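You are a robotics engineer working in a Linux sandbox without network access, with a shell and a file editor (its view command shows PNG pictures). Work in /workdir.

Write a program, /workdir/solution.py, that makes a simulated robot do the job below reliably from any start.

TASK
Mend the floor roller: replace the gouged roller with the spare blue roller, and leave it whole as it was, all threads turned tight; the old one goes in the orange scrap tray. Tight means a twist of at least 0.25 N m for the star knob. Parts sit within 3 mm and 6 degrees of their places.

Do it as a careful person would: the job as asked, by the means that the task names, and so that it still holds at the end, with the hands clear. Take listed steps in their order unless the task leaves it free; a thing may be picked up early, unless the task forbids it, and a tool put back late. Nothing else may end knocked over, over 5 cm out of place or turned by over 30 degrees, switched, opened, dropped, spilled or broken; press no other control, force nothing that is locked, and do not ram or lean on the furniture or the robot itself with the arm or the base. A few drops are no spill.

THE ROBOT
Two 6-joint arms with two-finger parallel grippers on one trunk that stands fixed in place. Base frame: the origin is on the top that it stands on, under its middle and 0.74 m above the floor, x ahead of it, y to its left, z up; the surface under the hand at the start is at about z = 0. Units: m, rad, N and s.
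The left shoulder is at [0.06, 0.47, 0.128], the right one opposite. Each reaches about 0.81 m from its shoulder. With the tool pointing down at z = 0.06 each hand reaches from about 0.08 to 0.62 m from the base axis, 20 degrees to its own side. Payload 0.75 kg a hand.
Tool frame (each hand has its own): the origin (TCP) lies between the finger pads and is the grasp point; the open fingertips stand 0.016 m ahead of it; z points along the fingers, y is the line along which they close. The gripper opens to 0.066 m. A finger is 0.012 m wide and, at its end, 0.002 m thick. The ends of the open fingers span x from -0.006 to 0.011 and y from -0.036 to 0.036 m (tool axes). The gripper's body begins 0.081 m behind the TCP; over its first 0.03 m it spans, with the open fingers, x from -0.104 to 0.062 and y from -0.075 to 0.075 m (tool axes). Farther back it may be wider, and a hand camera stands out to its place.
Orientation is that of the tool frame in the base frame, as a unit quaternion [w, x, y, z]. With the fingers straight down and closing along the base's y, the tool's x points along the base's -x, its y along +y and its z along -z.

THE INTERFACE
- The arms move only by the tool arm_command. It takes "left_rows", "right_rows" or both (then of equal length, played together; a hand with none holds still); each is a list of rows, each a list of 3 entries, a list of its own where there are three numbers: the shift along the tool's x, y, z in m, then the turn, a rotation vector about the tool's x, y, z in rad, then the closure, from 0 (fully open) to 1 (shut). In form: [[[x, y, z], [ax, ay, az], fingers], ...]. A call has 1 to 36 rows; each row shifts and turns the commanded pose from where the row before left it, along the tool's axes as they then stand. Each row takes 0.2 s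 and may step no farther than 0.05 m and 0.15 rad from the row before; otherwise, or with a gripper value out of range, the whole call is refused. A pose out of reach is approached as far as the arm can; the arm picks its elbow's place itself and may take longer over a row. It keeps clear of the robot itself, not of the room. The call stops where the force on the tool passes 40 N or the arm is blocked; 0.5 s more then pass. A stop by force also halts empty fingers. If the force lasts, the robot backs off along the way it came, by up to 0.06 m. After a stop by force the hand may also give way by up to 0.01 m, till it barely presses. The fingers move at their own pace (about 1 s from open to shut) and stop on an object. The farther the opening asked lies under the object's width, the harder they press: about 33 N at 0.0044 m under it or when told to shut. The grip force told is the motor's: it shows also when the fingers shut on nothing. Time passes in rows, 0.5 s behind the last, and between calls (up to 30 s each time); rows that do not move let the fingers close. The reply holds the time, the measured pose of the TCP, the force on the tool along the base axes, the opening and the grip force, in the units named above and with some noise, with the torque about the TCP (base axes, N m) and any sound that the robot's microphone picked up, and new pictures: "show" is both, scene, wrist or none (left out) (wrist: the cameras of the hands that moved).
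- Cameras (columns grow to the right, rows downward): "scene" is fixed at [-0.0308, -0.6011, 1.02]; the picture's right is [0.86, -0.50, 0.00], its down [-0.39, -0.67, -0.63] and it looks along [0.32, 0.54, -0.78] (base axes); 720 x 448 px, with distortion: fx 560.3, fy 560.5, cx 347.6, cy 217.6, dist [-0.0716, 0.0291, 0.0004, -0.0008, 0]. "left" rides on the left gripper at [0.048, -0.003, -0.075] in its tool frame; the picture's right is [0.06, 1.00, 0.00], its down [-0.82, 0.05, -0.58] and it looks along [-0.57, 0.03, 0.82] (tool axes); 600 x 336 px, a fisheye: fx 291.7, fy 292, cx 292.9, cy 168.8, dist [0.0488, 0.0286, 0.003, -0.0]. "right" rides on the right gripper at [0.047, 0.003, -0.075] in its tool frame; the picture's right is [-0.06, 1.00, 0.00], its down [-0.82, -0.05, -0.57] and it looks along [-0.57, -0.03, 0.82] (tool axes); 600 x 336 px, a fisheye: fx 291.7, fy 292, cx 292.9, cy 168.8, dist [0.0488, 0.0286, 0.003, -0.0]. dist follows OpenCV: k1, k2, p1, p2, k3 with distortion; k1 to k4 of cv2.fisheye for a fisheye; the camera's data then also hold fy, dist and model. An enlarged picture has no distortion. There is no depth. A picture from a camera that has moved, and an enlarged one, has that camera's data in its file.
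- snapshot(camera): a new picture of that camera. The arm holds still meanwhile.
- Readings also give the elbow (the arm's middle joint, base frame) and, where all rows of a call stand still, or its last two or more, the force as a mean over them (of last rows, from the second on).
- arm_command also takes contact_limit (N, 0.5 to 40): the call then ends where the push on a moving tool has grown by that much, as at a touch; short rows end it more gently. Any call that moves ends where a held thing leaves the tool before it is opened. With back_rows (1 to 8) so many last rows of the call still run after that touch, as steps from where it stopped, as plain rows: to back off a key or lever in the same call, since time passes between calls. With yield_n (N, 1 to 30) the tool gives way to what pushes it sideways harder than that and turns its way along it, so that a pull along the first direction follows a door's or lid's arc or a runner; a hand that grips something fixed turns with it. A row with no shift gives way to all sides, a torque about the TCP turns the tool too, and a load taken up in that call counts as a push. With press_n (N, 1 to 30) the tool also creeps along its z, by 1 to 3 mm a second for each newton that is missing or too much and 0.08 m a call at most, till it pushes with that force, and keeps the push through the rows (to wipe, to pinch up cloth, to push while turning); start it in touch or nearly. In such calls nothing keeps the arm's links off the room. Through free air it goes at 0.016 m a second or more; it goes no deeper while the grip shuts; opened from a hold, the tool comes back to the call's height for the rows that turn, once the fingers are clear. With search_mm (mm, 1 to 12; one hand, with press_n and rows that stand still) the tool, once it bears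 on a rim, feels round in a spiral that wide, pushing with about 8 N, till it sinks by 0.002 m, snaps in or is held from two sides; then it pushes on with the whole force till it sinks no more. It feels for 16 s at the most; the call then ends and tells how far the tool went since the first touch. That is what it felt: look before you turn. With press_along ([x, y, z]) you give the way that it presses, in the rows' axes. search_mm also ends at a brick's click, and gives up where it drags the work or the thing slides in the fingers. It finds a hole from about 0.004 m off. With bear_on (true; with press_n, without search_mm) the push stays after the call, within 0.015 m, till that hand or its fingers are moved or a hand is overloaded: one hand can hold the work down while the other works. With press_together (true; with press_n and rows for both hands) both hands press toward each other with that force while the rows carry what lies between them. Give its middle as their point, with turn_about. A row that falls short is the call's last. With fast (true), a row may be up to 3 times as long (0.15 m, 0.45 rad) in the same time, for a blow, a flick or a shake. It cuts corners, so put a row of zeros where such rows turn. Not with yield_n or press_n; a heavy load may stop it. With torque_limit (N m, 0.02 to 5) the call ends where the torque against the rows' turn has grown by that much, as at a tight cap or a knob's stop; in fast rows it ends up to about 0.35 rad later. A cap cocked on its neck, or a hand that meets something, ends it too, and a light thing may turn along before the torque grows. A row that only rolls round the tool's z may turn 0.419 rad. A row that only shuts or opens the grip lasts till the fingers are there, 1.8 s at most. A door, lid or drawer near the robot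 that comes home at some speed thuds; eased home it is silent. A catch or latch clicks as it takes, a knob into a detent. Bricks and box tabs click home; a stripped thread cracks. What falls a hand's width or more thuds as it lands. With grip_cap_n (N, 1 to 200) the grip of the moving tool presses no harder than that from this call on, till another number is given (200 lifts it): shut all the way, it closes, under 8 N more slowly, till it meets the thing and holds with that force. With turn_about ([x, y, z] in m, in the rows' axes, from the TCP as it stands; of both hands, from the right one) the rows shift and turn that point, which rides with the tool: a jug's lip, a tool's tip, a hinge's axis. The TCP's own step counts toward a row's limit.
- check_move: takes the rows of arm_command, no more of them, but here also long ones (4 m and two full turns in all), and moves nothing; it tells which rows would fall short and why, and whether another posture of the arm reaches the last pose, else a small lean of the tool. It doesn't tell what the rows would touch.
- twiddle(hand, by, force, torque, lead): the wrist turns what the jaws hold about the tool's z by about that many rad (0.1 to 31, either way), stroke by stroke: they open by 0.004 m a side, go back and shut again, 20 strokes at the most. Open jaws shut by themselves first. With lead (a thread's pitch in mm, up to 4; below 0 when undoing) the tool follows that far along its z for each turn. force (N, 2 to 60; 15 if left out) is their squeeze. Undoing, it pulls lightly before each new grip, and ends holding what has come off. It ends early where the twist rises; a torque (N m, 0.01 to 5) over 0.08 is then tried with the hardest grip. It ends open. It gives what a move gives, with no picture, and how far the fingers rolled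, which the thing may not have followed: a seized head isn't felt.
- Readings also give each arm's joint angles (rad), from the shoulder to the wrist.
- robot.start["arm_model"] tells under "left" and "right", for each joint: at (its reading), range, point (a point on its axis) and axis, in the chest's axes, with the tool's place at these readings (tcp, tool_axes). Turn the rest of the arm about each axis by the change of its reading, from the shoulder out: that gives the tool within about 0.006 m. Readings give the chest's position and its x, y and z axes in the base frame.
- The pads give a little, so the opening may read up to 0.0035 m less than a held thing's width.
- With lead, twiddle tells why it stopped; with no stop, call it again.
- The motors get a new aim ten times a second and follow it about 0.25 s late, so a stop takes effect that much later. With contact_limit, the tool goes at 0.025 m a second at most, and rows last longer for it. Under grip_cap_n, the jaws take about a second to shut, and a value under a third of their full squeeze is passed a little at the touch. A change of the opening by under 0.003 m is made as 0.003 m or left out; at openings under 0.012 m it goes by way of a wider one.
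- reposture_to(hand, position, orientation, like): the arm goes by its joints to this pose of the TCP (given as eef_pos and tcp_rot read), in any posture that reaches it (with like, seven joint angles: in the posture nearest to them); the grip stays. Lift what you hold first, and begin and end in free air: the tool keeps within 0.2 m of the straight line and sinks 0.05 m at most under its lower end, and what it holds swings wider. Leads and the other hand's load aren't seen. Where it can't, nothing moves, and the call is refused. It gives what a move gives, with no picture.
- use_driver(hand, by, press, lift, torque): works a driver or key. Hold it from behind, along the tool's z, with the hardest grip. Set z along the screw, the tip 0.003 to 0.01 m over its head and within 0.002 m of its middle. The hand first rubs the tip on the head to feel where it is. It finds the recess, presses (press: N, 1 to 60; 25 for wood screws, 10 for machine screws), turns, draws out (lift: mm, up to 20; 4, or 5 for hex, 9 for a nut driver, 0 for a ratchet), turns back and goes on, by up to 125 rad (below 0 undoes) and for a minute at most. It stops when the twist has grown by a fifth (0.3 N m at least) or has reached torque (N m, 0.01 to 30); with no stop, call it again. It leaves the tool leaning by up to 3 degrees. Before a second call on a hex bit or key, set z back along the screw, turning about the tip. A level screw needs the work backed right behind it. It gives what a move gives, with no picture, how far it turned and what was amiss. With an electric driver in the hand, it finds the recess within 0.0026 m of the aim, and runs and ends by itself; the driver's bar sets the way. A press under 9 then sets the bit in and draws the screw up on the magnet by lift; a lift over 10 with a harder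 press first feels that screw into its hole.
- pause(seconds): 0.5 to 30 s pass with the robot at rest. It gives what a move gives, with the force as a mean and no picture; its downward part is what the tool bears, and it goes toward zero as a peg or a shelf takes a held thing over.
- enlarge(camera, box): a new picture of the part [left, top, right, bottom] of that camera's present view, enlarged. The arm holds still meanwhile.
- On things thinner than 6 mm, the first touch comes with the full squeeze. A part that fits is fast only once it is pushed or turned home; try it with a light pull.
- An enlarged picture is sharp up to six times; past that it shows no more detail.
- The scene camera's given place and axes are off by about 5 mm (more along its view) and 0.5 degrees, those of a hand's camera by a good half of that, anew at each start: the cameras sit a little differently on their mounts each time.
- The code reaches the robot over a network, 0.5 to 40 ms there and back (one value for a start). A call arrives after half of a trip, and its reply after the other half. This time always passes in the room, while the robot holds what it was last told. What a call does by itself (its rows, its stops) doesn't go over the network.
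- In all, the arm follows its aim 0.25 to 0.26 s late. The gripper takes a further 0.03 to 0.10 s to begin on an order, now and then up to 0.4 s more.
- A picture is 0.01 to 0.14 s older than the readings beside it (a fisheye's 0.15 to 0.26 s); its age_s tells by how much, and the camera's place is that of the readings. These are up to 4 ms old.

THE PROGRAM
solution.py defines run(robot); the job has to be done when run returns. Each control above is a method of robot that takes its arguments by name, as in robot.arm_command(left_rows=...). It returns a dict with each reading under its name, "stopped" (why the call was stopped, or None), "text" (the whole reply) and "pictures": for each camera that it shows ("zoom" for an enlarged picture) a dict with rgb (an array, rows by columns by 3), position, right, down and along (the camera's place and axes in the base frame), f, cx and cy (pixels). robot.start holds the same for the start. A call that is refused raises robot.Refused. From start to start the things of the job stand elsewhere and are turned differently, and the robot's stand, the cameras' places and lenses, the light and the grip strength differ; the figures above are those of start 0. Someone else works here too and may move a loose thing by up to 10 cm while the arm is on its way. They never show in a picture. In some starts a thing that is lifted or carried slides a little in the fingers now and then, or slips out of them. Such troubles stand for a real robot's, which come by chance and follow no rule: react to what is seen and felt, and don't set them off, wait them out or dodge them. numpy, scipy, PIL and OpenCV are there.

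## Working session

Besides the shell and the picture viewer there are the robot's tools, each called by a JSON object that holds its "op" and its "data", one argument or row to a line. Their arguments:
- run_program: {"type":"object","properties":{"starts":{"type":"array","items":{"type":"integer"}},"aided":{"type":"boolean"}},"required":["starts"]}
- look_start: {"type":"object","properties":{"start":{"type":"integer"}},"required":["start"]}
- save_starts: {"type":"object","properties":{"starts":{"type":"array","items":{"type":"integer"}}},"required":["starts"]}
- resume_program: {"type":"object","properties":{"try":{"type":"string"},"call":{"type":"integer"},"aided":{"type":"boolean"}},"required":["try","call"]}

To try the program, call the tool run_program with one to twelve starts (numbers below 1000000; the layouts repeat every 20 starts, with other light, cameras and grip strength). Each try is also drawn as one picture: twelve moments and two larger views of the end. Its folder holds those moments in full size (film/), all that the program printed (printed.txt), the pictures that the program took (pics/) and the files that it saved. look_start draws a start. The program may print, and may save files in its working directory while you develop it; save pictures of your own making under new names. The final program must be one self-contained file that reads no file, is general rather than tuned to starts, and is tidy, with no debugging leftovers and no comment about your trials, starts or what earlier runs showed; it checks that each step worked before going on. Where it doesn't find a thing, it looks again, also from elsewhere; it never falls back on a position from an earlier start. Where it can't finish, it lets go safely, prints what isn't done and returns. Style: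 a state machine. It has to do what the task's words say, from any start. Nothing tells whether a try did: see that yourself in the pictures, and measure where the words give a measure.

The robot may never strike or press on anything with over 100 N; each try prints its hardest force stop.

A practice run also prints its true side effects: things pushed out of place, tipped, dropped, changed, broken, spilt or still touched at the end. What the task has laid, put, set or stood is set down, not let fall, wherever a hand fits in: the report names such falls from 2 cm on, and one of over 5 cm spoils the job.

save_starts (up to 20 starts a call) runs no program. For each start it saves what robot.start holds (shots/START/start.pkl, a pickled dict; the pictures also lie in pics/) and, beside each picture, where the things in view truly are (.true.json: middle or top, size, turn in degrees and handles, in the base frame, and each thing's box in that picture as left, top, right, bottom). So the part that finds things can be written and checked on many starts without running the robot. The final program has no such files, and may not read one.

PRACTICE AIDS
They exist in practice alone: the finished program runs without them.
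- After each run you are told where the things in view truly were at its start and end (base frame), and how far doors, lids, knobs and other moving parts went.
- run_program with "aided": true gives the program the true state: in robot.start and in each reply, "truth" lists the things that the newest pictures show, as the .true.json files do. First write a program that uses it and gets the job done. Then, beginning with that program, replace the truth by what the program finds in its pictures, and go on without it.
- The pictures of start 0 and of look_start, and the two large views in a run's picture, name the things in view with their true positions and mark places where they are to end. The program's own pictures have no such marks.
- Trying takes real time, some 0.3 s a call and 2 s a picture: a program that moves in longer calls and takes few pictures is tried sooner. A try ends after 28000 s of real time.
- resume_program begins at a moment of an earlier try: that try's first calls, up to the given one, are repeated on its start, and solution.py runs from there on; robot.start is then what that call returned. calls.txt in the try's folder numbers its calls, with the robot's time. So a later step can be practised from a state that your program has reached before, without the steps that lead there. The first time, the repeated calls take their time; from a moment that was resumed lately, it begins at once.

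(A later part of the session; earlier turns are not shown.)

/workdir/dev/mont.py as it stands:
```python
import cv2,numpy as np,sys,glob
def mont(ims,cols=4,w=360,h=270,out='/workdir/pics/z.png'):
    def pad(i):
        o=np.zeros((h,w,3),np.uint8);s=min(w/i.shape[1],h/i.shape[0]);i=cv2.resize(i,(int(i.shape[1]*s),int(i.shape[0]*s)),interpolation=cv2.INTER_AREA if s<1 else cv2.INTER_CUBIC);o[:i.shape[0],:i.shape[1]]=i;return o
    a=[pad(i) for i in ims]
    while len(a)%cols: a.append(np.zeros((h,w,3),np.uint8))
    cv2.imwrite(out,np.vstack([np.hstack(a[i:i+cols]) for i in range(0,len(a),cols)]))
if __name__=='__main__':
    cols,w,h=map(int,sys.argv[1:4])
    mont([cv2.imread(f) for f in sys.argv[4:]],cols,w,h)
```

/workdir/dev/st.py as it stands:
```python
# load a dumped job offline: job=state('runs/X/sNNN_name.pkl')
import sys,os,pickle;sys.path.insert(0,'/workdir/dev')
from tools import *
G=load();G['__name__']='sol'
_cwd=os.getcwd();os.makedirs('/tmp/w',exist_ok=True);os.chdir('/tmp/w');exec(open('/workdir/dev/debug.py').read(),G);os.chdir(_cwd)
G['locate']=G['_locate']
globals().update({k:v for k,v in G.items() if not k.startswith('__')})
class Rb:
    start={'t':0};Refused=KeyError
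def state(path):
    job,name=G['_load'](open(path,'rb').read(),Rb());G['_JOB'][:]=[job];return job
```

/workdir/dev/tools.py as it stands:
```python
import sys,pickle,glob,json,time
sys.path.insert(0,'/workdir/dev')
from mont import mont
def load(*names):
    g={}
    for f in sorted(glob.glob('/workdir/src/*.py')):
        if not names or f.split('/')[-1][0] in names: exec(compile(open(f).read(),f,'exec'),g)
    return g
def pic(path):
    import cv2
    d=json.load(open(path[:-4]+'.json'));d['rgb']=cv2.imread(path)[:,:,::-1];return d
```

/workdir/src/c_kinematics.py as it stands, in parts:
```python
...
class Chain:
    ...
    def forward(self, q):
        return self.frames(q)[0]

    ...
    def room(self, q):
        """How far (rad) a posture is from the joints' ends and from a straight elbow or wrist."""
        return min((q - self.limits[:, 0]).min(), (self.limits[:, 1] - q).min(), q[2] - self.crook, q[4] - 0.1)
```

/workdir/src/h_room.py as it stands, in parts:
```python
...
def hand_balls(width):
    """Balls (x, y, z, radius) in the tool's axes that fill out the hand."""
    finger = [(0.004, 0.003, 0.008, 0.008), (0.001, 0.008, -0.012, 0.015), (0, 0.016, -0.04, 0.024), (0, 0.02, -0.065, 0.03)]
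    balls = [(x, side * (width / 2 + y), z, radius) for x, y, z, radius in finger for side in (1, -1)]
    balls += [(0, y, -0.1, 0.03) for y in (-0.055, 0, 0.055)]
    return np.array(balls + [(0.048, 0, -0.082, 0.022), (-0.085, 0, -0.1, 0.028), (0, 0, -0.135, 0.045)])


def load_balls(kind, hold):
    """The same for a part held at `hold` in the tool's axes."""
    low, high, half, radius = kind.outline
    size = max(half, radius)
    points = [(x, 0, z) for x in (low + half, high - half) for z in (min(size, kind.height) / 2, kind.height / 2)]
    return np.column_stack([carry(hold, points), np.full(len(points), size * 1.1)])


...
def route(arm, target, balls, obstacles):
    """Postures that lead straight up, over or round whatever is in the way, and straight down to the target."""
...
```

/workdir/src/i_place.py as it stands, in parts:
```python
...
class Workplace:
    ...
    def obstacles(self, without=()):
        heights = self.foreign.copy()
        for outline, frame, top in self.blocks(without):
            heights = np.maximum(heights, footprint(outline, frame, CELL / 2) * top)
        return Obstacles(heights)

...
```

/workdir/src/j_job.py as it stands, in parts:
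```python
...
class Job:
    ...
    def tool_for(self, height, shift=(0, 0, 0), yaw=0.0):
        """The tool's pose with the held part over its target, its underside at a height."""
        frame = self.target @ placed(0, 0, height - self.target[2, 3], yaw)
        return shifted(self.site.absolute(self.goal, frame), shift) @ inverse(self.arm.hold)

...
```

{"op": "run_program", "data": {
  "starts": [66,71,78,84,90,94,96,97,99,103,107,108]
}}

```text
start 66: the program ran to its end; ended at 643 s after 345 calls; force stops 0; side effects: none; picture: runs/018_start66/film.png
truly, at the start (base frame, m): blue roller middle [0.25, 0.05, 0.049], turned -90.0 degrees; nylon spacer middle [0.25, 0.05, 0.082], turned -90.0 degrees; spare blue roller middle [0.185, -0.089, 0.029], turned -45.0 degrees; nylon spacer middle [0.25, 0.05, 0.148], turned -90.0 degrees; blue roller middle [0.25, 0.05, 0.181], turned -90.0 degrees; side plate bar middle [0.271, 0.05, 0.215], turned -90.0 degrees; star knob middle [0.25, 0.05, 0.233], turned -90.0 degrees; gouged roller middle [0.25, 0.05, 0.115], turned -90.0 degrees; scrap top [0.35, -0.22, 0.004], turned -90.0 degrees; roller leaflet middle [0.462, 0.381, 0.133], turned -95.0 degrees; orange scrap tray middle [0.35, -0.22, 0.015], turned -90.0 degrees
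truly, at the end (base frame, m): blue roller middle [0.25, 0.05, 0.049], turned -90.0 degrees; nylon spacer middle [0.25, 0.05, 0.082], turned -90.0 degrees; spare blue roller middle [0.25, 0.051, 0.115], turned -44.0 degrees; nylon spacer middle [0.251, 0.05, 0.148], turned -101.0 degrees; blue roller middle [0.25, 0.05, 0.181], turned -110.0 degrees; side plate bar middle [0.272, 0.05, 0.215], turned -89.0 degrees; star knob middle [0.25, 0.05, 0.233], turned -110.0 degrees; gouged roller middle [0.355, -0.223, 0.033], turned -176.0 degrees; scrap top [0.35, -0.22, 0.004], turned -90.0 degrees; roller leaflet middle [0.462, 0.381, 0.133], turned -95.0 degrees; orange scrap tray middle [0.35, -0.22, 0.015], turned -90.0 degrees
The floor roller is mended.
real 1023 s, calls 345

start 71: the program ran to its end; ended at 314 s after 159 calls; force stops 0; side effects: jr gouged is still touched; picture: runs/018_start71/film.png
truly, at the start (base frame, m): blue roller middle [0.25, 0.0, 0.049], turned -90.0 degrees; nylon spacer middle [0.25, 0.0, 0.082], turned -90.0 degrees; spare blue roller middle [0.329, 0.092, 0.029], turned 100.0 degrees; nylon spacer middle [0.25, 0.0, 0.148], turned -90.0 degrees; blue roller middle [0.25, 0.0, 0.181], turned -90.0 degrees; side plate bar middle [0.271, 0.0, 0.215], turned -90.0 degrees; star knob middle [0.25, 0.0, 0.233], turned -90.0 degrees; gouged roller middle [0.25, 0.0, 0.115], turned -90.0 degrees; scrap top [0.318, -0.135, 0.004], turned -88.0 degrees; roller leaflet middle [0.447, 0.366, 0.133], turned -72.0 degrees
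truly, at the end (base frame, m): blue roller middle [0.25, 0.0, 0.049], turned -90.0 degrees; nylon spacer middle [0.25, 0.0, 0.082], turned -90.0 degrees; spare blue roller middle [0.329, 0.092, 0.029], turned 100.0 degrees; nylon spacer middle [0.265, 0.294, 0.004], turned -100.0 degrees; blue roller middle [0.056, 0.179, 0.029], turned -100.0 degrees; side plate bar middle [0.199, 0.191, 0.004], turned 90.0 degrees; star knob middle [0.118, 0.074, 0.014], turned -120.0 degrees; gouged roller middle [0.424, -0.107, 0.221], turned 98.0 degrees; scrap top [0.318, -0.135, 0.004], turned -88.0 degrees; hand roller frame middle [0.399, 0.0, 0.121], turned -90.0 degrees; orange scrap tray middle [0.318, -0.135, 0.015], turned -88.0 degrees; roller leaflet middle [0.447, 0.366, 0.133], turned -72.0 degrees
Setback in bring: the right arm was stopped: stopped in row 36 (right hand): the arm was blocked; the commanded pose is now the measured one
Setback in lift: the right arm was stopped: out of reach
Setback in lift: the right arm was stopped: out of reach
Setback in lift: the right arm was stopped: out of reach
Setback in lift: the right arm was stopped: out of reach
dev stop at recover
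real 468 s, calls 159

start 78: the program ran to its end; ended at 687 s after 366 calls; force stops 0; side effects: none; picture: runs/018_start78/film.png
truly, at the start (base frame, m): blue roller middle [0.15, 0.0, 0.049], turned -90.0 degrees; spare blue roller middle [0.144, -0.123, 0.029], turned -161.0 degrees; blue roller middle [0.15, 0.0, 0.181], turned -90.0 degrees; side plate bar middle [0.171, 0.0, 0.215], turned -90.0 degrees; star knob middle [0.15, 0.0, 0.233], turned -90.0 degrees; gouged roller middle [0.15, 0.0, 0.115], turned -90.0 degrees; scrap top [0.25, -0.27, 0.004], turned -90.0 degrees; roller leaflet middle [0.385, 0.361, 0.133], turned -73.0 degrees; hand roller frame middle [0.3, 0.0, 0.121], turned -90.0 degrees; orange scrap tray middle [0.25, -0.27, 0.015], turned -90.0 degrees
truly, at the end (base frame, m): blue roller middle [0.15, 0.001, 0.049], turned -91.0 degrees; spare blue roller middle [0.149, 0.001, 0.115], turned -150.0 degrees; blue roller middle [0.15, 0.0, 0.181], turned -90.0 degrees; side plate bar middle [0.17, 0.0, 0.215], turned -90.0 degrees; star knob middle [0.15, 0.0, 0.233], turned -62.0 degrees; gouged roller middle [0.234, -0.275, 0.033], turned 64.0 degrees; scrap top [0.25, -0.27, 0.004], turned -90.0 degrees; roller leaflet middle [0.385, 0.361, 0.133], turned -73.0 degrees; orange scrap tray middle [0.25, -0.27, 0.015], turned -90.0 degrees
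Setback in lift: the right arm was stopped: stopped in row 6 (right hand): the held thing left the tool; the commanded pose is now the measured one
The floor roller is mended.
real 1072 s, calls 366

start 84: the program ran to its end; ended at 654 s after 347 calls; force stops 0; side effects: none; picture: runs/018_start84/film.png
truly, at the start (base frame, m): blue roller middle [0.3, 0.0, 0.049], turned -90.0 degrees; nylon spacer middle [0.3, 0.0, 0.082], turned -90.0 degrees; spare blue roller middle [0.199, -0.067, 0.029], turned -21.0 degrees; nylon spacer middle [0.3, 0.0, 0.148], turned -90.0 degrees; blue roller middle [0.3, 0.0, 0.181], turned -90.0 degrees; side plate bar middle [0.321, 0.0, 0.215], turned -90.0 degrees; star knob middle [0.3, 0.0, 0.233], turned -90.0 degrees; gouged roller middle [0.3, 0.0, 0.115], turned -90.0 degrees; scrap top [0.253, -0.28, 0.004], turned 46.0 degrees; roller leaflet middle [0.528, 0.359, 0.133], turned -106.0 degrees; hand roller frame middle [0.45, 0.0, 0.121], turned -90.0 degrees; orange scrap tray middle [0.253, -0.28, 0.015], turned 46.0 degrees
truly, at the end (base frame, m): blue roller middle [0.3, 0.0, 0.049], turned -90.0 degrees; nylon spacer middle [0.3, 0.0, 0.082], turned -90.0 degrees; spare blue roller middle [0.301, 0.0, 0.115], turned -40.0 degrees; nylon spacer middle [0.3, 0.0, 0.148], turned -140.0 degrees; blue roller middle [0.301, 0.0, 0.181], turned -101.0 degrees; side plate bar middle [0.322, 0.0, 0.215], turned -90.0 degrees; star knob middle [0.3, 0.0, 0.233], turned -112.0 degrees; gouged roller middle [0.254, -0.281, 0.033], turned 84.0 degrees; scrap top [0.253, -0.28, 0.004], turned 46.0 degrees; roller leaflet middle [0.528, 0.359, 0.133], turned -106.0 degrees; orange scrap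 tray middle [0.253, -0.28, 0.015], turned 46.0 degrees
The floor roller is mended.
real 1009 s, calls 347

start 90: the program ran to its end; ended at 681 s after 376 calls; force stops 0; side effects: none; picture: runs/018_start90/film.png
truly, at the start (base frame, m): blue roller middle [0.2, 0.1, 0.049], turned -90.0 degrees; nylon spacer middle [0.2, 0.1, 0.082], turned -90.0 degrees; spare blue roller middle [0.205, -0.027, 0.029], turned -39.0 degrees; nylon spacer middle [0.2, 0.1, 0.148], turned -90.0 degrees; blue roller middle [0.2, 0.1, 0.181], turned -90.0 degrees; side plate bar middle [0.221, 0.1, 0.215], turned -90.0 degrees; star knob middle [0.2, 0.1, 0.233], turned -90.0 degrees; gouged roller middle [0.2, 0.1, 0.115], turned -90.0 degrees; scrap top [0.3, -0.17, 0.004], turned -90.0 degrees; hand roller frame middle [0.35, 0.1, 0.121], turned -90.0 degrees; roller leaflet middle [0.384, 0.392, 0.133], turned -107.0 degrees; orange scrap tray middle [0.3, -0.17, 0.015], turned -90.0 degrees
truly, at the end (base frame, m): blue roller middle [0.2, 0.1, 0.049], turned -90.0 degrees; nylon spacer middle [0.2, 0.1, 0.082], turned -90.0 degrees; spare blue roller middle [0.2, 0.1, 0.115], turned -58.0 degrees; nylon spacer middle [0.2, 0.1, 0.148], turned -87.0 degrees; blue roller middle [0.2, 0.1, 0.181], turned -78.0 degrees; side plate bar middle [0.221, 0.1, 0.215], turned -90.0 degrees; star knob middle [0.2, 0.1, 0.233], turned -110.0 degrees; gouged roller middle [0.3, -0.175, 0.033], turned -136.0 degrees; scrap top [0.3, -0.17, 0.004], turned -90.0 degrees; roller leaflet middle [0.384, 0.392, 0.133], turned -107.0 degrees; hand roller frame middle [0.349, 0.1, 0.121], turned -90.0 degrees
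The floor roller is mended.
real 1083 s, calls 376

start 94: the program ran to its end; ended at 698 s after 381 calls; force stops 0; side effects: none; picture: runs/018_start94/film.png
truly, at the start (base frame, m): blue roller middle [0.25, 0.1, 0.049], turned -90.0 degrees; nylon spacer middle [0.25, 0.1, 0.082], turned -90.0 degrees; spare blue roller middle [0.132, -0.152, 0.029], turned -120.0 degrees; nylon spacer middle [0.25, 0.1, 0.148], turned -90.0 degrees; blue roller middle [0.25, 0.1, 0.181], turned -90.0 degrees; side plate bar middle [0.271, 0.1, 0.215], turned -90.0 degrees; star knob middle [0.25, 0.1, 0.233], turned -90.0 degrees; gouged roller middle [0.25, 0.1, 0.115], turned -90.0 degrees; scrap top [0.35, -0.17, 0.004], turned -90.0 degrees; roller leaflet middle [0.475, 0.401, 0.133], turned -81.0 degrees; hand roller frame middle [0.4, 0.1, 0.121], turned -90.0 degrees; orange scrap tray middle [0.35, -0.17, 0.015], turned -90.0 degrees
truly, at the end (base frame, m): blue roller middle [0.25, 0.101, 0.049], turned -91.0 degrees; nylon spacer middle [0.25, 0.101, 0.082], turned -91.0 degrees; spare blue roller middle [0.25, 0.1, 0.115], turned -98.0 degrees; nylon spacer middle [0.25, 0.1, 0.148], turned -86.0 degrees; blue roller middle [0.25, 0.1, 0.181], turned -90.0 degrees; side plate bar middle [0.27, 0.1, 0.215], turned -90.0 degrees; star knob middle [0.25, 0.1, 0.233], turned -122.0 degrees; gouged roller middle [0.353, -0.173, 0.033], turned 50.0 degrees; scrap top [0.35, -0.17, 0.004], turned -90.0 degrees; roller leaflet middle [0.475, 0.401, 0.133], turned -81.0 degrees; hand roller frame middle [0.399, 0.1, 0.121], turned -90.0 degrees
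Setback in lift: the right arm was stopped: stopped in row 8 (right hand): the held thing left the tool; the commanded pose is now the measured one
The floor roller is mended.
real 1093 s, calls 381

start 96: the program ran to its end; ended at 720 s after 388 calls; force stops 0; side effects: none; picture: runs/018_start96/film.png
truly, at the start (base frame, m): blue roller middle [0.25, 0.1, 0.049], turned -90.0 degrees; nylon spacer middle [0.25, 0.1, 0.082], turned -90.0 degrees; spare blue roller middle [0.31, -0.02, 0.029], turned -154.0 degrees; nylon spacer middle [0.25, 0.1, 0.148], turned -90.0 degrees; blue roller middle [0.25, 0.1, 0.181], turned -90.0 degrees; side plate bar middle [0.271, 0.1, 0.215], turned -90.0 degrees; star knob middle [0.25, 0.1, 0.233], turned -90.0 degrees; gouged roller middle [0.25, 0.1, 0.115], turned -90.0 degrees; scrap top [0.35, -0.17, 0.004], turned -90.0 degrees; hand roller frame middle [0.4, 0.1, 0.121], turned -90.0 degrees; roller leaflet middle [0.439, 0.42, 0.133], turned -98.0 degrees; orange scrap tray middle [0.35, -0.17, 0.015], turned -90.0 degrees
truly, at the end (base frame, m): blue roller middle [0.25, 0.1, 0.049], turned -90.0 degrees; nylon spacer middle [0.25, 0.1, 0.082], turned -90.0 degrees; spare blue roller middle [0.25, 0.101, 0.115], turned -162.0 degrees; nylon spacer middle [0.25, 0.1, 0.148], turned -101.0 degrees; blue roller middle [0.25, 0.1, 0.181], turned -89.0 degrees; side plate bar middle [0.271, 0.1, 0.215], turned -90.0 degrees; star knob middle [0.25, 0.1, 0.233], turned -110.0 degrees; gouged roller middle [0.352, -0.17, 0.033], turned 50.0 degrees; scrap top [0.35, -0.17, 0.004], turned -90.0 degrees; roller leaflet middle [0.439, 0.42, 0.133], turned -98.0 degrees; hand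 roller frame middle [0.399, 0.1, 0.121], turned -90.0 degrees
Setback in lift: the right arm was stopped: stopped in row 6 (right hand): the held thing left the tool; the commanded pose is now the measured one
The floor roller is mended.
real 1086 s, calls 388

start 97: the program ran to its end; ended at 654 s after 382 calls; force stops 0; side effects: none; picture: runs/018_start97/film.png
truly, at the start (base frame, m): blue roller middle [0.25, 0.1, 0.049], turned -90.0 degrees; nylon spacer middle [0.25, 0.1, 0.082], turned -90.0 degrees; spare blue roller middle [0.17, -0.171, 0.029], turned 118.0 degrees; nylon spacer middle [0.25, 0.1, 0.148], turned -90.0 degrees; blue roller middle [0.25, 0.1, 0.181], turned -90.0 degrees; side plate bar middle [0.271, 0.1, 0.215], turned -90.0 degrees; star knob middle [0.25, 0.1, 0.233], turned -90.0 degrees; gouged roller middle [0.25, 0.1, 0.115], turned -90.0 degrees; scrap top [0.297, -0.09, 0.004], turned 81.0 degrees; roller leaflet middle [0.453, 0.438, 0.133], turned -75.0 degrees; hand roller frame middle [0.4, 0.1, 0.121], turned -90.0 degrees
truly, at the end (base frame, m): blue roller middle [0.25, 0.1, 0.049], turned -90.0 degrees; nylon spacer middle [0.25, 0.1, 0.082], turned -90.0 degrees; spare blue roller middle [0.251, 0.1, 0.115], turned -161.0 degrees; blue roller middle [0.251, 0.1, 0.181], turned -90.0 degrees; side plate bar middle [0.271, 0.1, 0.215], turned -90.0 degrees; star knob middle [0.25, 0.1, 0.233], turned -100.0 degrees; gouged roller middle [0.297, -0.092, 0.033], turned -119.0 degrees; scrap top [0.297, -0.09, 0.004], turned 81.0 degrees; roller leaflet middle [0.453, 0.438, 0.133], turned -75.0 degrees; hand roller frame middle [0.4, 0.1, 0.121], turned -90.0 degrees
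Setback in thread_on: the side plate does not get down to its seat
The floor roller is mended.
real 1061 s, calls 382

start 99: the program ran to its end; ended at 324 s after 164 calls; force stops 4, the hardest at 40 N; side effects: jr gouged is still touched; picture: runs/018_start99/film.png
truly, at the start (base frame, m): blue roller middle [0.25, 0.1, 0.049], turned -90.0 degrees; nylon spacer middle [0.25, 0.1, 0.082], turned -90.0 degrees; spare blue roller middle [0.291, -0.032, 0.029], turned 175.0 degrees; blue roller middle [0.25, 0.1, 0.181], turned -90.0 degrees; side plate bar middle [0.271, 0.1, 0.215], turned -90.0 degrees; star knob middle [0.25, 0.1, 0.233], turned -90.0 degrees; gouged roller middle [0.25, 0.1, 0.115], turned -90.0 degrees; scrap top [0.35, -0.17, 0.004], turned -90.0 degrees; hand roller frame middle [0.4, 0.1, 0.121], turned -90.0 degrees; orange scrap tray middle [0.35, -0.17, 0.015], turned -90.0 degrees; roller leaflet middle [0.487, 0.385, 0.133], turned -99.0 degrees
truly, at the end (base frame, m): blue roller middle [0.25, 0.1, 0.049], turned -90.0 degrees; nylon spacer middle [0.25, 0.1, 0.082], turned -90.0 degrees; spare blue roller middle [0.291, -0.032, 0.029], turned 175.0 degrees; nylon spacer middle [0.163, 0.237, 0.004], turned -101.0 degrees; blue roller middle [0.285, 0.342, 0.029], turned 161.0 degrees; side plate bar middle [0.094, 0.178, 0.004], turned 30.0 degrees; star knob middle [0.253, 0.242, 0.014], turned -90.0 degrees; gouged roller middle [0.379, -0.062, 0.247], turned 148.0 degrees; scrap top [0.35, -0.17, 0.004], turned -90.0 degrees; hand roller frame middle [0.399, 0.1, 0.121], turned -90.0 degrees; orange scrap tray middle [0.35, -0.17, 0.015], turned -90.0 degrees; roller leaflet middle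 [0.487, 0.385, 0.133], turned -99.0 degrees
Setback in bring: the right arm was stopped: stopped in row 15 (right hand): the force on the tool passed its limit at 40 N (the readings are from after the stop); the commanded pose is now the measured one
Setback in bring: the right arm was stopped: stopped in row 5 (right hand): the force on the tool passed its limit at 40 N (the readings are from after the stop); the commanded pose is now the measured one
Setback in bring: the right arm was stopped: stopped in row 4 (right hand): the force on the tool passed its limit at 40 N (the readings are from after the stop); the commanded pose is now the measured one
Setback in bring: the right arm was stopped: stopped in row 3 (right hand): the force on the tool passed its limit at 40 N (the readings are from after the stop); the commanded pose is now the measured one
Setback in bring: the right arm was stopped: out of reach
dev stop at recover
real 489 s, calls 164

start 103: the program ran to its end; ended at 656 s after 362 calls; force stops 0; side effects: none; picture: runs/018_start103/film.png
truly, at the start (base frame, m): blue roller middle [0.2, 0.0, 0.049], turned -90.0 degrees; nylon spacer middle [0.2, 0.0, 0.082], turned -90.0 degrees; spare blue roller middle [0.194, -0.098, 0.029], turned -94.0 degrees; nylon spacer middle [0.2, 0.0, 0.148], turned -90.0 degrees; blue roller middle [0.2, 0.0, 0.181], turned -90.0 degrees; side plate bar middle [0.221, 0.0, 0.215], turned -90.0 degrees; star knob middle [0.2, 0.0, 0.233], turned -90.0 degrees; gouged roller middle [0.2, 0.0, 0.115], turned -90.0 degrees; scrap top [0.3, -0.27, 0.004], turned -90.0 degrees; hand roller frame middle [0.35, 0.0, 0.121], turned -90.0 degrees; roller leaflet middle [0.421, 0.312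, 0.133], turned -108.0 degrees; orange scrap tray middle [0.3, -0.27, 0.015], turned -90.0 degrees
truly, at the end (base frame, m): blue roller middle [0.201, 0.0, 0.049], turned -91.0 degrees; nylon spacer middle [0.201, 0.0, 0.082], turned -91.0 degrees; spare blue roller middle [0.201, 0.0, 0.115], turned -123.0 degrees; nylon spacer middle [0.201, 0.0, 0.148], turned -91.0 degrees; blue roller middle [0.201, 0.0, 0.181], turned -155.0 degrees; side plate bar middle [0.221, 0.0, 0.215], turned -90.0 degrees; star knob middle [0.2, 0.0, 0.233], turned -110.0 degrees; gouged roller middle [0.302, -0.272, 0.033], turned 170.0 degrees; scrap top [0.3, -0.27, 0.004], turned -90.0 degrees; roller leaflet middle [0.421, 0.312, 0.133], turned -108.0 degrees; orange scrap tray middle [0.3, -0.27, 0.015], turned -90.0 degrees
Setback in lift: the right arm was stopped: stopped in row 7 (right hand): the held thing left the tool; the commanded pose is now the measured one
The floor roller is mended.
real 1039 s, calls 362

start 107: the program ran to its end; ended at 703 s after 390 calls; force stops 0; side effects: none; picture: runs/018_start107/film.png
truly, at the start (base frame, m): blue roller middle [0.3, 0.05, 0.049], turned -90.0 degrees; nylon spacer middle [0.3, 0.05, 0.082], turned -90.0 degrees; spare blue roller middle [0.298, -0.054, 0.029], turned -157.0 degrees; nylon spacer middle [0.3, 0.05, 0.148], turned -90.0 degrees; blue roller middle [0.3, 0.05, 0.181], turned -90.0 degrees; side plate bar middle [0.321, 0.05, 0.215], turned -90.0 degrees; star knob middle [0.3, 0.05, 0.233], turned -90.0 degrees; gouged roller middle [0.3, 0.05, 0.115], turned -90.0 degrees; scrap top [0.4, -0.22, 0.004], turned -90.0 degrees; roller leaflet middle [0.56,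 0.38, 0.133], turned -85.0 degrees; orange scrap tray middle [0.4, -0.22, 0.015], turned -90.0 degrees
truly, at the end (base frame, m): blue roller middle [0.3, 0.05, 0.049], turned -91.0 degrees; nylon spacer middle [0.3, 0.05, 0.082], turned -90.0 degrees; spare blue roller middle [0.3, 0.051, 0.115], turned -173.0 degrees; nylon spacer middle [0.3, 0.05, 0.148], turned -79.0 degrees; blue roller middle [0.3, 0.05, 0.181], turned -80.0 degrees; side plate bar middle [0.321, 0.05, 0.215], turned -90.0 degrees; star knob middle [0.3, 0.05, 0.233], turned -132.0 degrees; gouged roller middle [0.4, -0.223, 0.033], turned 42.0 degrees; scrap top [0.4, -0.22, 0.004], turned -90.0 degrees; roller leaflet middle [0.56, 0.38, 0.133], turned -85.0 degrees; orange scrap tray middle [0.4, -0.22, 0.015], turned -90.0 degrees
Setback in lift: the left arm was stopped: stopped in row 4 (left hand): the held thing left the tool; the commanded pose is now the measured one
The floor roller is mended.
real 1080 s, calls 390

start 108: the program ran to its end; ended at 658 s after 358 calls; force stops 0; side effects: none; picture: runs/018_start108/film.png
truly, at the start (base frame, m): blue roller middle [0.15, 0.0, 0.049], turned -90.0 degrees; nylon spacer middle [0.15, 0.0, 0.082], turned -90.0 degrees; spare blue roller middle [0.14, -0.09, 0.029], turned -157.0 degrees; nylon spacer middle [0.15, 0.0, 0.148], turned -90.0 degrees; blue roller middle [0.15, 0.0, 0.181], turned -90.0 degrees; side plate bar middle [0.171, 0.0, 0.215], turned -90.0 degrees; star knob middle [0.15, 0.0, 0.233], turned -90.0 degrees; gouged roller middle [0.15, 0.0, 0.115], turned -90.0 degrees; scrap top [0.25, -0.27, 0.004], turned -90.0 degrees; hand roller frame middle [0.3, 0.0, 0.121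], turned -90.0 degrees; roller leaflet middle [0.454, 0.277, 0.133], turned -82.0 degrees; orange scrap tray middle [0.25, -0.27, 0.015], turned -90.0 degrees
truly, at the end (base frame, m): blue roller middle [0.15, 0.0, 0.049], turned -90.0 degrees; nylon spacer middle [0.15, 0.0, 0.082], turned -90.0 degrees; spare blue roller middle [0.15, 0.001, 0.115], turned 173.0 degrees; nylon spacer middle [0.15, 0.0, 0.148], turned -100.0 degrees; blue roller middle [0.15, 0.0, 0.181], turned -90.0 degrees; side plate bar middle [0.171, 0.001, 0.215], turned -90.0 degrees; star knob middle [0.15, 0.0, 0.233], turned -143.0 degrees; gouged roller middle [0.256, -0.276, 0.033], turned 159.0 degrees; scrap top [0.25, -0.27, 0.004], turned -90.0 degrees; roller leaflet middle [0.454, 0.277, 0.133], turned -82.0 degrees; orange scrap tray middle [0.25, -0.27, 0.015], turned -90.0 degrees
The floor roller is mended.
real 1056 s, calls 358
```

```bash
cd /workdir && for r in 71 99; do grep -B12 -A6 -m1 '!!' runs/018_start$r/log.txt | cut -c1-220; echo; done; for r in 78 94 96 103 107; do grep -B4 -m1 '!!' runs/018_start$r/log.txt | grep -E "==|lift" | cut -c1-200; done; python3 dev/mont.py 2 720 448 $(ls runs/018_start71/film/*.png | tail -1) $(ls runs/018_start99/film/*.png | tail -1); ls runs/018_start99/film
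```

```text
[148]   grasp r 6 t 294 [244.   3. 144.] miss [-0.5 -0.7  1.4] [0.1 0.2 0.3] lead [ -2.   2. -10.  -9.   3.   5.] F [0. 2. 3.] Mz -0.23 t6 0.01 w 66.0 g 0
[149]   grasp r 1 t 295 [246.   4. 142.] miss [ 1.5  0.6 -1. ] [-0.  -0.  -0.2] lead [ -2.  -9. -11.  -8.   1.   3.] F [ -1. -14.  -1.] Mz 0.18 t6 -0.03 w 66.0 g 0
[150]   grasp r 1 t 295 [246.   5. 142.] miss [ 1.7  0.7 -0.6] [ 0.1 -0.1 -0.2] lead [  4. -36.   2.  -6.   1.   0.] F [ 1. 15. -2.] Mz 0.11 t6 0.02 w 66.0 g 0
[151]   grasp r 2 t 296 [245.   4. 135.] miss [ 0.4 -0.2  0.8] [-0.1  0.  -0.3] lead [ 3. -8.  5. -9. -8.  5.] F [-1.  3.  4.] Mz -0.23 t6 -0.00 w 66.0 g 0
[152]   grasp r 1 t 298 [245.   3. 133.]  lead [ 1. -8. -4. -4. -1.  0.] F [ 1. -2.  3.] Mz 0.03 t6 0.04 w 48.1 g 33
[152]    hold [-0.4  0.1  1.5] [0.2 0.2 0. ]
[152] == lift gouged roller -> tray right t 298 cpu 15
[153]   lift r 15 t 301 [244.   3. 293.] miss [-0.7 -0.5  1.3] [ 0.3 -0.1 -0.3] held [ -0.7  -0.8 246.3] lead [ -0.  -8. -18.  -9.   2.  -7.] F [ -2. -18.  -9.] Mz 0.26 t6 0.02 w 48.1 g 33
[153] == bring gouged roller -> tray right t 301 cpu 15
[154]    sync True dt 0.8 moved [-0. -0. -2. -0.  1. -5.] None
[155]    reply arm_command 310.5 stopped in row 36 (right hand): the arm was blocked; the commanded pose is now the measured one ['stops so far: 1', 'stopped in row 36 (right hand): the arm was blocked; the commanded pos
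[155]   travel r 41 t 310 [ 426. -115.  238.] miss [101.7  20.8 146.7] [ 13.1 -29.4  15.9] held [ 187.9 -102.   194.7] lead [0. 0. 0. 0. 0. 0.] F [-6. -3. -4.] Mz 0.03 t6 -0.01 w 48.1 g 33
[155]    !! Setback('the right arm was stopped: stopped in row 36 (right hand): the arm was blocked; the commanded pose is now the measured one')
[155] == recover gouged roller -> tray right t 310 cpu 15
[155] == lift gouged roller -> tray right t 310 cpu 15
[156]    reply arm_command 311.3 None ['right hand out of reach, approached as far as the arm can: row 1 (row 1: joint 3, 5 at its end (1 is at the shoulder); short by 0.023 m and 0.052 rad)', 'stops so far: 1']
[156]   lift r 1 t 311 [ 426. -115.  238.] miss [ 0.  -0.1 -0.1] [-0.1 -0.  -0. ] held [ 188.  -102.1  194.6] lead [0. 0. 0. 0. 0. 0.] F [-6. -4. -6.] Mz 0.05 t6 0.02 w 48.1 g 33
[156]    !! Setback('the right arm was stopped: out of reach')
[156] == recover gouged roller -> tray right t 311 cpu 15

[145]   grasp r 6 t 299 [242.  99. 138.] miss [-0.1 -1.2 -4.9] [-0.9  0.  -0. ] lead [ -1.  -9.   4. -11.  -7.   8.] F [-1.  2.  4.] Mz -0.24 t6 -0.03 w 66.0 g 0
[146]   grasp r 1 t 300 [243. 104. 148.] miss [0.8 3.1 5.3] [ 0.9 -0.2 -0.1] lead [ -1. -45.  -9.  -6.  -3.   2.] F [ 0.  4. -5.] Mz -0.18 t6 -0.09 w 66.0 g 0
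[147]   grasp r 1 t 301 [243. 100. 143.] miss [ 0.7 -0.4 -0.1] [-0.   0.2  0.3] lead [  2. -39.   1.  -6.   5.   0.] F [ 1. 17. -3.] Mz 0.03 t6 -0.02 w 66.0 g 0
[148]   grasp r 2 t 302 [244. 100. 133.] miss [ 1.8 -0.4 -1.8] [-0.3 -0.1 -0.1] lead [ 4. -9.  6. -8. -4.  6.] F [-0.  3.  5.] Mz -0.23 t6 -0.04 w 66.0 g 0
[149]   grasp r 1 t 304 [244. 101. 133.]  lead [ 3. -9.  5. -6. -1.  6.] F [ 0. -0.  4.] Mz -0.04 t6 -0.06 w 47.1 g 33
[149]    hold [-1.3  0.2  2.3] [ 0.3  0.1 -0.1]
[149] == lift gouged roller -> tray right t 304 cpu 14
[150]   lift r 15 t 307 [244.  99. 293.] miss [ 0.1 -1.7  1.6] [ 0.5 -0.3  0.1] held [  0.5  -1.8 246.7] lead [  0.  13. -66.  -0.  22. -20.] F [ -1. -21.  -9.] Mz 0.15 t6 -0.00 w 47.1 g 33
[150] == bring gouged roller -> tray right t 307 cpu 14
[151]    sync True dt 0.7 moved [  0.   2. -15.   1.   5.  -3.] None
[152]    reply arm_command 311.3 stopped in row 15 (right hand): the force on the tool passed its limit at 40 N (the readings are from after the stop); the commanded pose is now the measured one ['stops so far: 1, the ha
[152]   travel r 39 t 311 [296.   7. 351.] miss [-63.6 179.9 260.5] [ -1.5 -61.1 152. ] held [ 56.5 -69.6 314.6] lead [0. 0. 0. 0. 0. 0.] F [ 3. 14. 13.] Mz 0.15 t6 0.08 w 47.1 g 33
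[152]    !! Setback('the right arm was stopped: stopped in row 15 (right hand): the force on the tool passed its limit at 40 N (the readings are from after the stop); the commanded pose is now the measured one')
[152] == recover gouged roller -> tray right t 311 cpu 14
[152] == lift gouged roller -> tray right t 311 cpu 14
[153]    reply arm_command 312.1 None ['stops so far: 1, the hardest at 40 N']
[153]   lift r 1 t 312 [298.   3. 365.] miss [ 1.3 -3.8 13.8] [ 2.  -0.7 -0.4] held [ 58.4 -72.4 329.5] lead [  2. -82. 133.  16. -46.  46.] F [-1. -1. -9.] Mz -0.18 t6 -0.02 w 47.1 g 32
[153] == bring gouged roller -> tray right t 312 cpu 14
[154]    reply reposture_to 312.9 None ['stops so far: 1, the hardest at 40 N']

[147] == lift gouged roller -> tray right t 298 cpu 17
[148]   lift r 15 t 300 [149.   0. 188.] miss [   0.1    0.2 -106. ] [ 0.5 -0.3  0.2] held [  0.3   0.7 139.1] lead [0. 0. 0. 0. 0. 0.] F [ 1.  1. -2.] Mz 0.25 t6 0.12 w 11.6 g 31
[149] == lift gouged roller -> tray right t 300 cpu 15
[150]   lift r 15 t 302 [244. 100. 208.] miss [  0.1  -0.4 -84.9] [0.3 0.2 0.1] held [  0.1  -0.7 160.1] lead [0. 0. 0. 0. 0. 0.] F [ 0. -1. -3.] Mz 0.19 t6 0.02 w 11.7 g 32
[152] == lift gouged roller -> tray right t 316 cpu 15
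[153]   lift r 15 t 318 [244. 103. 187.] miss [   2.5    1.2 -104.7] [ 0.3 -0.3 -0. ] held [  2.7   1.4 140.4] lead [0. 0. 0. 0. 0. 0.] F [ 0.  0. -2.] Mz 0.19 t6 0.02 w 11.7 g 33
[143] == lift gouged roller -> tray right t 289 cpu 15
[144]   lift r 15 t 291 [200.   0. 204.] miss [  1.9   1.  -89. ] [ 0.3 -0.2 -0.1] held [  2.1   1.  156.1] lead [0. 0. 0. 0. 0. 0.] F [-1. -1. -0.] Mz 0.13 t6 -0.04 w 11.7 g 32
[94] == lift side plate -> table left t 199 cpu 10
[95]   lift l 4 t 201 [316.  45. 260.] miss [ 0.5 -1.9  1.7] [ 0.1 -0.3  0. ] held [  0.6  -2.3 246.6] lead [0. 0. 0. 0. 0. 0.] F [ 2. -8.  4.] Mz 0.17 t6 0.03 w 0.0 g 24
00_0s.png
01_16s.png
02_46s.png
03_62s.png
04_81s.png
05_98s.png
06_124s.png
07_150s.png
08_177s.png
09_221s.png
10_285s.png
11_324s.png
```

View /workdir/runs/018_start99/film.png

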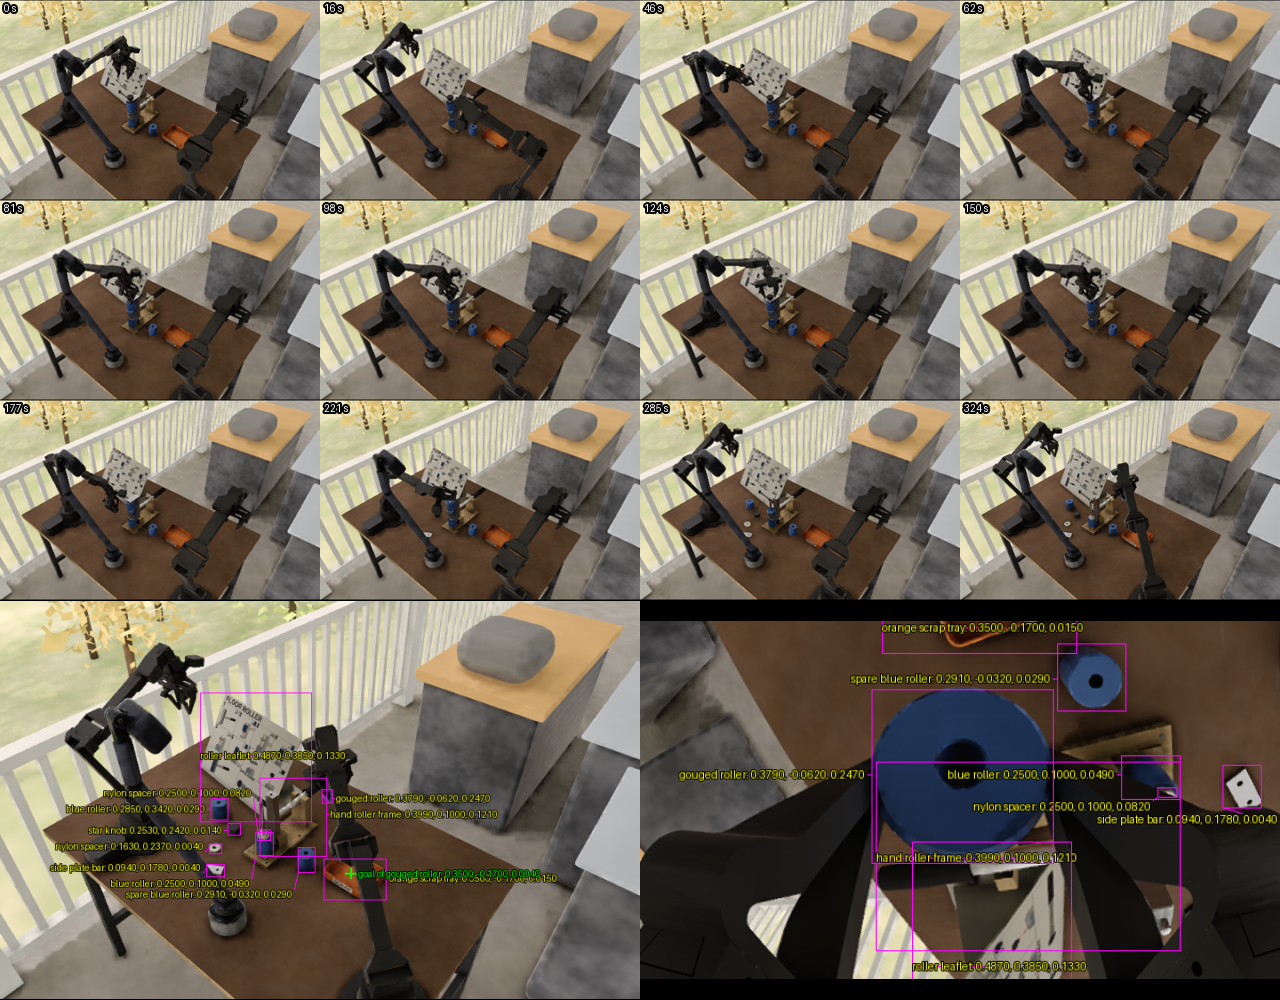

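```bash
cd /workdir && grep -l "left the tool" runs/*/log.txt; grep -E "lift gouged|lift [lr] 1[0-9]" runs/017_start78/log.txt | cut -c1-200; cat > /tmp/a.py <<'EOF'
import sys;sys.path.insert(0,'/workdir/dev')
from st import *
for p,after in [('018_start71/s153_bring.pkl','018_start71/s155_recover.pkl'),('018_start99/s150_bring.pkl','018_start99/s152_recover.pkl')]:
    job=state('/workdir/runs/'+p);arm=job.arm;site=job.site
    target=job.tool_for(0.045)
    balls=np.vstack([hand_balls(arm.opening),load_balls(arm.load.kind,arm.hold)])
    r=route(arm,target,balls,site.obstacles())
    print(p,'crook',arm.chain.crook,arm.chain.limits.T,arm.q)
    for i,q in enumerate(r):
        if i%3==0: print(i,q.round(2),arm.chain.forward(q)[:3,3].round(3),'%.2f'%arm.chain.room(q))
    print('after',state('/workdir/runs/'+after).arm.q)
EOF
python3 /tmp/a.py
```

```text
runs/013_start44/log.txt
runs/018_start103/log.txt
runs/018_start107/log.txt
runs/018_start78/log.txt
runs/018_start94/log.txt
runs/018_start96/log.txt
[139]   lift l 10 t 300 [159.   3. 263.] miss [-0.5  0.9 -2.1] [0.  0.  0.3] held [ -0.4   1.2 242.9] lead [  0.  -1. -24.  -1.   7.  -6.] F [-1. 15. -8.] Mz -0.07 t6 0.03 w 35.2 g 30
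[155] == lift gouged roller -> tray right t 335 cpu 14
[156]   lift r 15 t 339 [159.   1. 285.] miss [-0.2  1.2 -8.8] [-0.7 -0.  -0.2] held [ -0.2   0.7 236.1] lead [ -2. -28. -23.  -3.   6.  -9.] F [-0.  3. -7.] Mz 0.16 t6 0.05 w 49.1 g 30
018_start71/s153_bring.pkl crook 0.19581962768973654 [[-3.0543 -1.8151  0.0349 -3.0543 -1.8326 -3.0543]
 [ 3.0543  1.2217  3.1067  3.0543  2.1991  3.0543]] [ 1.5152  0.5496  0.7873 -0.9057  1.801  -1.7049]
0 [ 1.52  0.59  0.63 -0.93  1.87 -1.8 ] [0.24  0.004 0.318] 0.33
3 [ 1.53  0.68  0.34 -1.    1.98 -1.83] [ 0.234 -0.002  0.354] 0.14
6 [ 1.55  0.63  0.32 -1.02  2.01 -1.46] [ 0.224 -0.02   0.385] 0.13
9 [ 1.5   0.58  0.35 -0.96  2.04 -1.11] [ 0.236 -0.037  0.391] 0.15
12 [ 1.37  0.55  0.43 -0.8   2.05 -0.76] [ 0.273 -0.053  0.365] 0.15
15 [ 1.17  0.54  0.56 -0.54  2.04 -0.41] [ 0.323 -0.08   0.313] 0.16
18 [ 0.95  0.54  0.71 -0.22  2.04 -0.08] [ 0.361 -0.12   0.256] 0.16
21 [0.75 0.54 0.84 0.1  2.03 0.25] [ 0.375 -0.154  0.221] 0.16
24 [0.62 0.53 0.92 0.39 2.04 0.57] [ 0.372 -0.166  0.217] 0.16
27 [0.57 0.52 0.95 0.62 2.07 0.88] [ 0.357 -0.157  0.239] 0.13
30 [0.59 0.49 0.93 0.8  2.1  1.18] [ 0.331 -0.139  0.275] 0.10
33 [0.61 0.47 1.03 0.82 2.05 1.21] [ 0.32  -0.133  0.263] 0.15
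36 [0.61 0.48 1.25 0.74 1.88 1.03] [ 0.32  -0.134  0.19 ] 0.32
39 [0.61 0.55 1.39 0.71 1.73 0.89] [ 0.32  -0.134  0.117] 0.47
after [0.5901 0.9711 0.0213 0.6522 2.2156 0.8969]
018_start99/s150_bring.pkl crook 0.19594763491901795 [[-3.0543 -1.8151  0.0349 -3.0543 -1.8326 -3.0543]
 [ 3.0543  1.2217  3.1067  3.0543  2.1991  3.0543]] [ 1.5035  0.6598  0.6088 -0.8265  1.4698 -2.0456]
0 [ 1.5   0.76  0.35 -0.82  1.59 -2.16] [0.244 0.095 0.317] 0.15
3 [ 1.52  0.72  0.34 -0.87  1.64 -1.92] [0.239 0.077 0.345] 0.14
6 [ 1.52  0.66  0.34 -0.9   1.7  -1.56] [0.243 0.049 0.371] 0.15
9 [ 1.44  0.62  0.39 -0.85  1.76 -1.21] [0.271 0.022 0.366] 0.19
12 [ 1.29  0.6   0.49 -0.7   1.81 -0.87] [ 0.322 -0.012  0.327] 0.30
15 [ 1.08  0.59  0.63 -0.47  1.84 -0.53] [ 0.376 -0.063  0.266] 0.36
18 [ 0.85  0.59  0.78 -0.19  1.87 -0.2 ] [ 0.409 -0.125  0.207] 0.33
21 [0.66 0.59 0.91 0.1  1.91 0.12] [ 0.415 -0.174  0.173] 0.29
24 [0.53 0.58 1.   0.34 1.96 0.43] [ 0.407 -0.196  0.17 ] 0.24
27 [0.48 0.56 1.03 0.53 2.02 0.74] [ 0.391 -0.195  0.189] 0.18
30 [0.49 0.54 1.02 0.67 2.09 1.05] [ 0.368 -0.182  0.22 ] 0.11
33 [0.5  0.53 1.1  0.68 2.06 1.08] [ 0.358 -0.178  0.207] 0.14
36 [0.5  0.58 1.26 0.63 1.89 0.93] [ 0.357 -0.179  0.135] 0.31
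after [ 1.3703  0.7872  0.0679 -0.8225  1.9423 -1.1705]
```

```bash
cd /workdir && cat > dev/fric.py <<'EOF'
import sys;sys.path.insert(0,'/workdir/dev')
from st import *
run=sys.argv[1]
job=state(sorted(glob.glob('/workdir/runs/%s_start*/s*_plan.pkl'%run))[0]);CH={a.chain.side:a.chain for a in job.site.arms}
D={}
for f in sorted(glob.glob('/workdir/runs/%s_start*/fric.txt'%run)):
    d=np.loadtxt(f)
    for s in (1,-1): D[f.split('/')[-2],s]=d[d[:,0]==s]
A=np.vstack(list(D.values()));print(len(A))
q,way,lead,sur,miss=A[:,4:10],A[:,10:16],A[:,16:22],A[:,22:28],A[:,28:34]
ok=(q[:,2]>0.85)
print('surprise rms',[round(float(np.sqrt(np.mean(sur[ok&(way[:,j]!=0),j]**2))),1) for j in range(6)])
print('miss rms',[round(float(np.sqrt(np.mean(miss[ok&(way[:,j]!=0),j]**2))),1) for j in range(6)])
EOF
python3 dev/fric.py 018; cat runs/018_start*/log.txt | grep sync | awk '{print $3,$5}' | sort | uniq -c; grep -h sync runs/018_start84/log.txt | cut -c1-70 | head -50; grep -h chi2 runs/018_start*/log.txt | awk '{print $3}' | sort -n | awk '{a[NR]=$1} END{print a[int(NR*.5)],a[int(NR*.75)],a[int(NR*.9)],a[int(NR*.97)],a[NR],NR}'
```

```text
1018
surprise rms [3.0, 3.6, 5.3, 4.1, 4.3, 5.5]
miss rms [3.0, 3.6, 5.3, 4.1, 4.3, 5.5]
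     18 False 0.7
     20 False 0.8
      1 False 0.9
      2 False 1.0
      1 False 1.8
      2 False 1.9
      2 False 2.0
      4 False 2.1
      1 False 2.5
     59 True 0.7
     71 True 0.8
     10 True 0.9
      3 True 1.0
     20 True 1.1
     17 True 1.2
     16 True 1.3
     17 True 1.4
     10 True 1.5
      9 True 1.6
     10 True 1.7
     13 True 1.8
      5 True 1.9
      1 True 100.6
      1 True 113.4
      1 True 115.8
      1 True 118.9
      1 True 135.4
      1 True 187.5
      1 True 190.4
      8 True 2.0
      4 True 2.1
      3 True 2.3
      5 True 2.4
      1 True 2.5
      2 True 2.8
      4 True 2.9
      1 True 241.0
      1 True 245.1
      1 True 246.5
      1 True 249.9
      1 True 250.6
      1 True 253.4
      2 True 255.2
      1 True 267.6
      1 True 28.1
      4 True 3.0
      1 True 3.1
      2 True 3.2
      2 True 30.2
      1 True 30.8
      1 True 31.3
      1 True 31.5
      1 True 31.6
      1 True 31.9
      2 True 32.3
      1 True 32.4
      2 True 32.5
      1 True 37.0
      2 True 47.7
      1 True 51.0
      1 True 55.4
      1 True 82.7
      1 True 82.8
      1 True 85.8
      1 True 98.0
[4]    sync True dt 0.8 moved [-2. -1.  4.  0. -2. -1.] None
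[8]    sync True dt 0.8 moved [ 5.  1.  0. -2.  1.  1.] None
[12]    sync True dt 1.2 moved [ 0.  0. -1. -1.  1.  1.] None
[17]    sync True dt 2.1 moved [-0.  1. -2.  0.  0. -2.] None
[20]    sync True dt 30.8 moved [-2. -4. -8.  2. -1.  1.] None
[24]    sync True dt 0.8 moved [ 0.  0. -0. -0.  0. -2.] None
[28]    sync True dt 1.1 moved [ 0. -1.  0.  0. -1. -1.] None
[32]    sync True dt 2.8 moved [-0.  0. -1.  0.  1. -3.] None
[80]    sync False dt 0.7 moved [ 0. -0. -2.  1.  2.  0.] None
[88]    sync True dt 1.9 moved [-1. -1. -1. -4. -1.  2.] None
[95]    sync True dt 0.7 moved [ -0.   3. -10.  -1.   6.  -4.] None
[105]    sync True dt 1.5 moved [ 0. -1. -0.  2. -1. -7.] None
[113]    sync True dt 0.8 moved [ 0.  3. -7.  0. -0. -1.] None
[122]    sync True dt 1.2 moved [ 0. -1. -0. -0. -0.  0.] None
[130]    sync True dt 0.7 moved [-1.  2. -6. -0.  3. -1.] None
[138]    sync True dt 1.1 moved [ 1. -3. -1. -5. -2.  7.] None
[140]    sync True dt 255.2 moved [-7. -2.  5.  2.  5. -2.] None
[148]    sync True dt 0.8 moved [ 0.  1.  6. -1. -4.  5.] None
[159]    sync True dt 1.1 moved [ 1.  0. -2. -1.  1.  0.] None
[163]    sync True dt 1.1 moved [-0.  0.  0. -0.  1. -0.] None
[170]    sync True dt 0.8 moved [ 0. -0. -0. -0.  1.  5.] None
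[190]    sync True dt 2.1 moved [ 0. -1. -2.  0.  1. -4.] None
[192]    sync True dt 85.8 moved [-2. -7. -5.  3. -0.  4.] None
[199]    sync True dt 0.7 moved [ 0. -0.  0.  2. -0. -0.] None
[218]    sync True dt 1.7 moved [ 0.  0. -3. -1.  6. -2.] None
[226]    sync True dt 0.8 moved [-0. -0. -1.  0.  1.  1.] None
[244]    sync True dt 1.7 moved [ 0. -0. -0. -0.  1. -0.] None
[252]    sync True dt 0.7 moved [-0.  0. -2.  2.  1. -7.] None
[268]    sync True dt 1.5 moved [-0.  2. -5.  0.  1. -1.] None
[275]    sync True dt 0.8 moved [-0. -1. -1. -6. -2.  4.] None
[336]    sync False dt 0.8 moved [-0. -0.  0.  2. -7. -4.] None
[346]    sync False dt 2.1 moved [ 1.  1. -0.  0. -5.  0.] None
3 5 8 12 47 256
```

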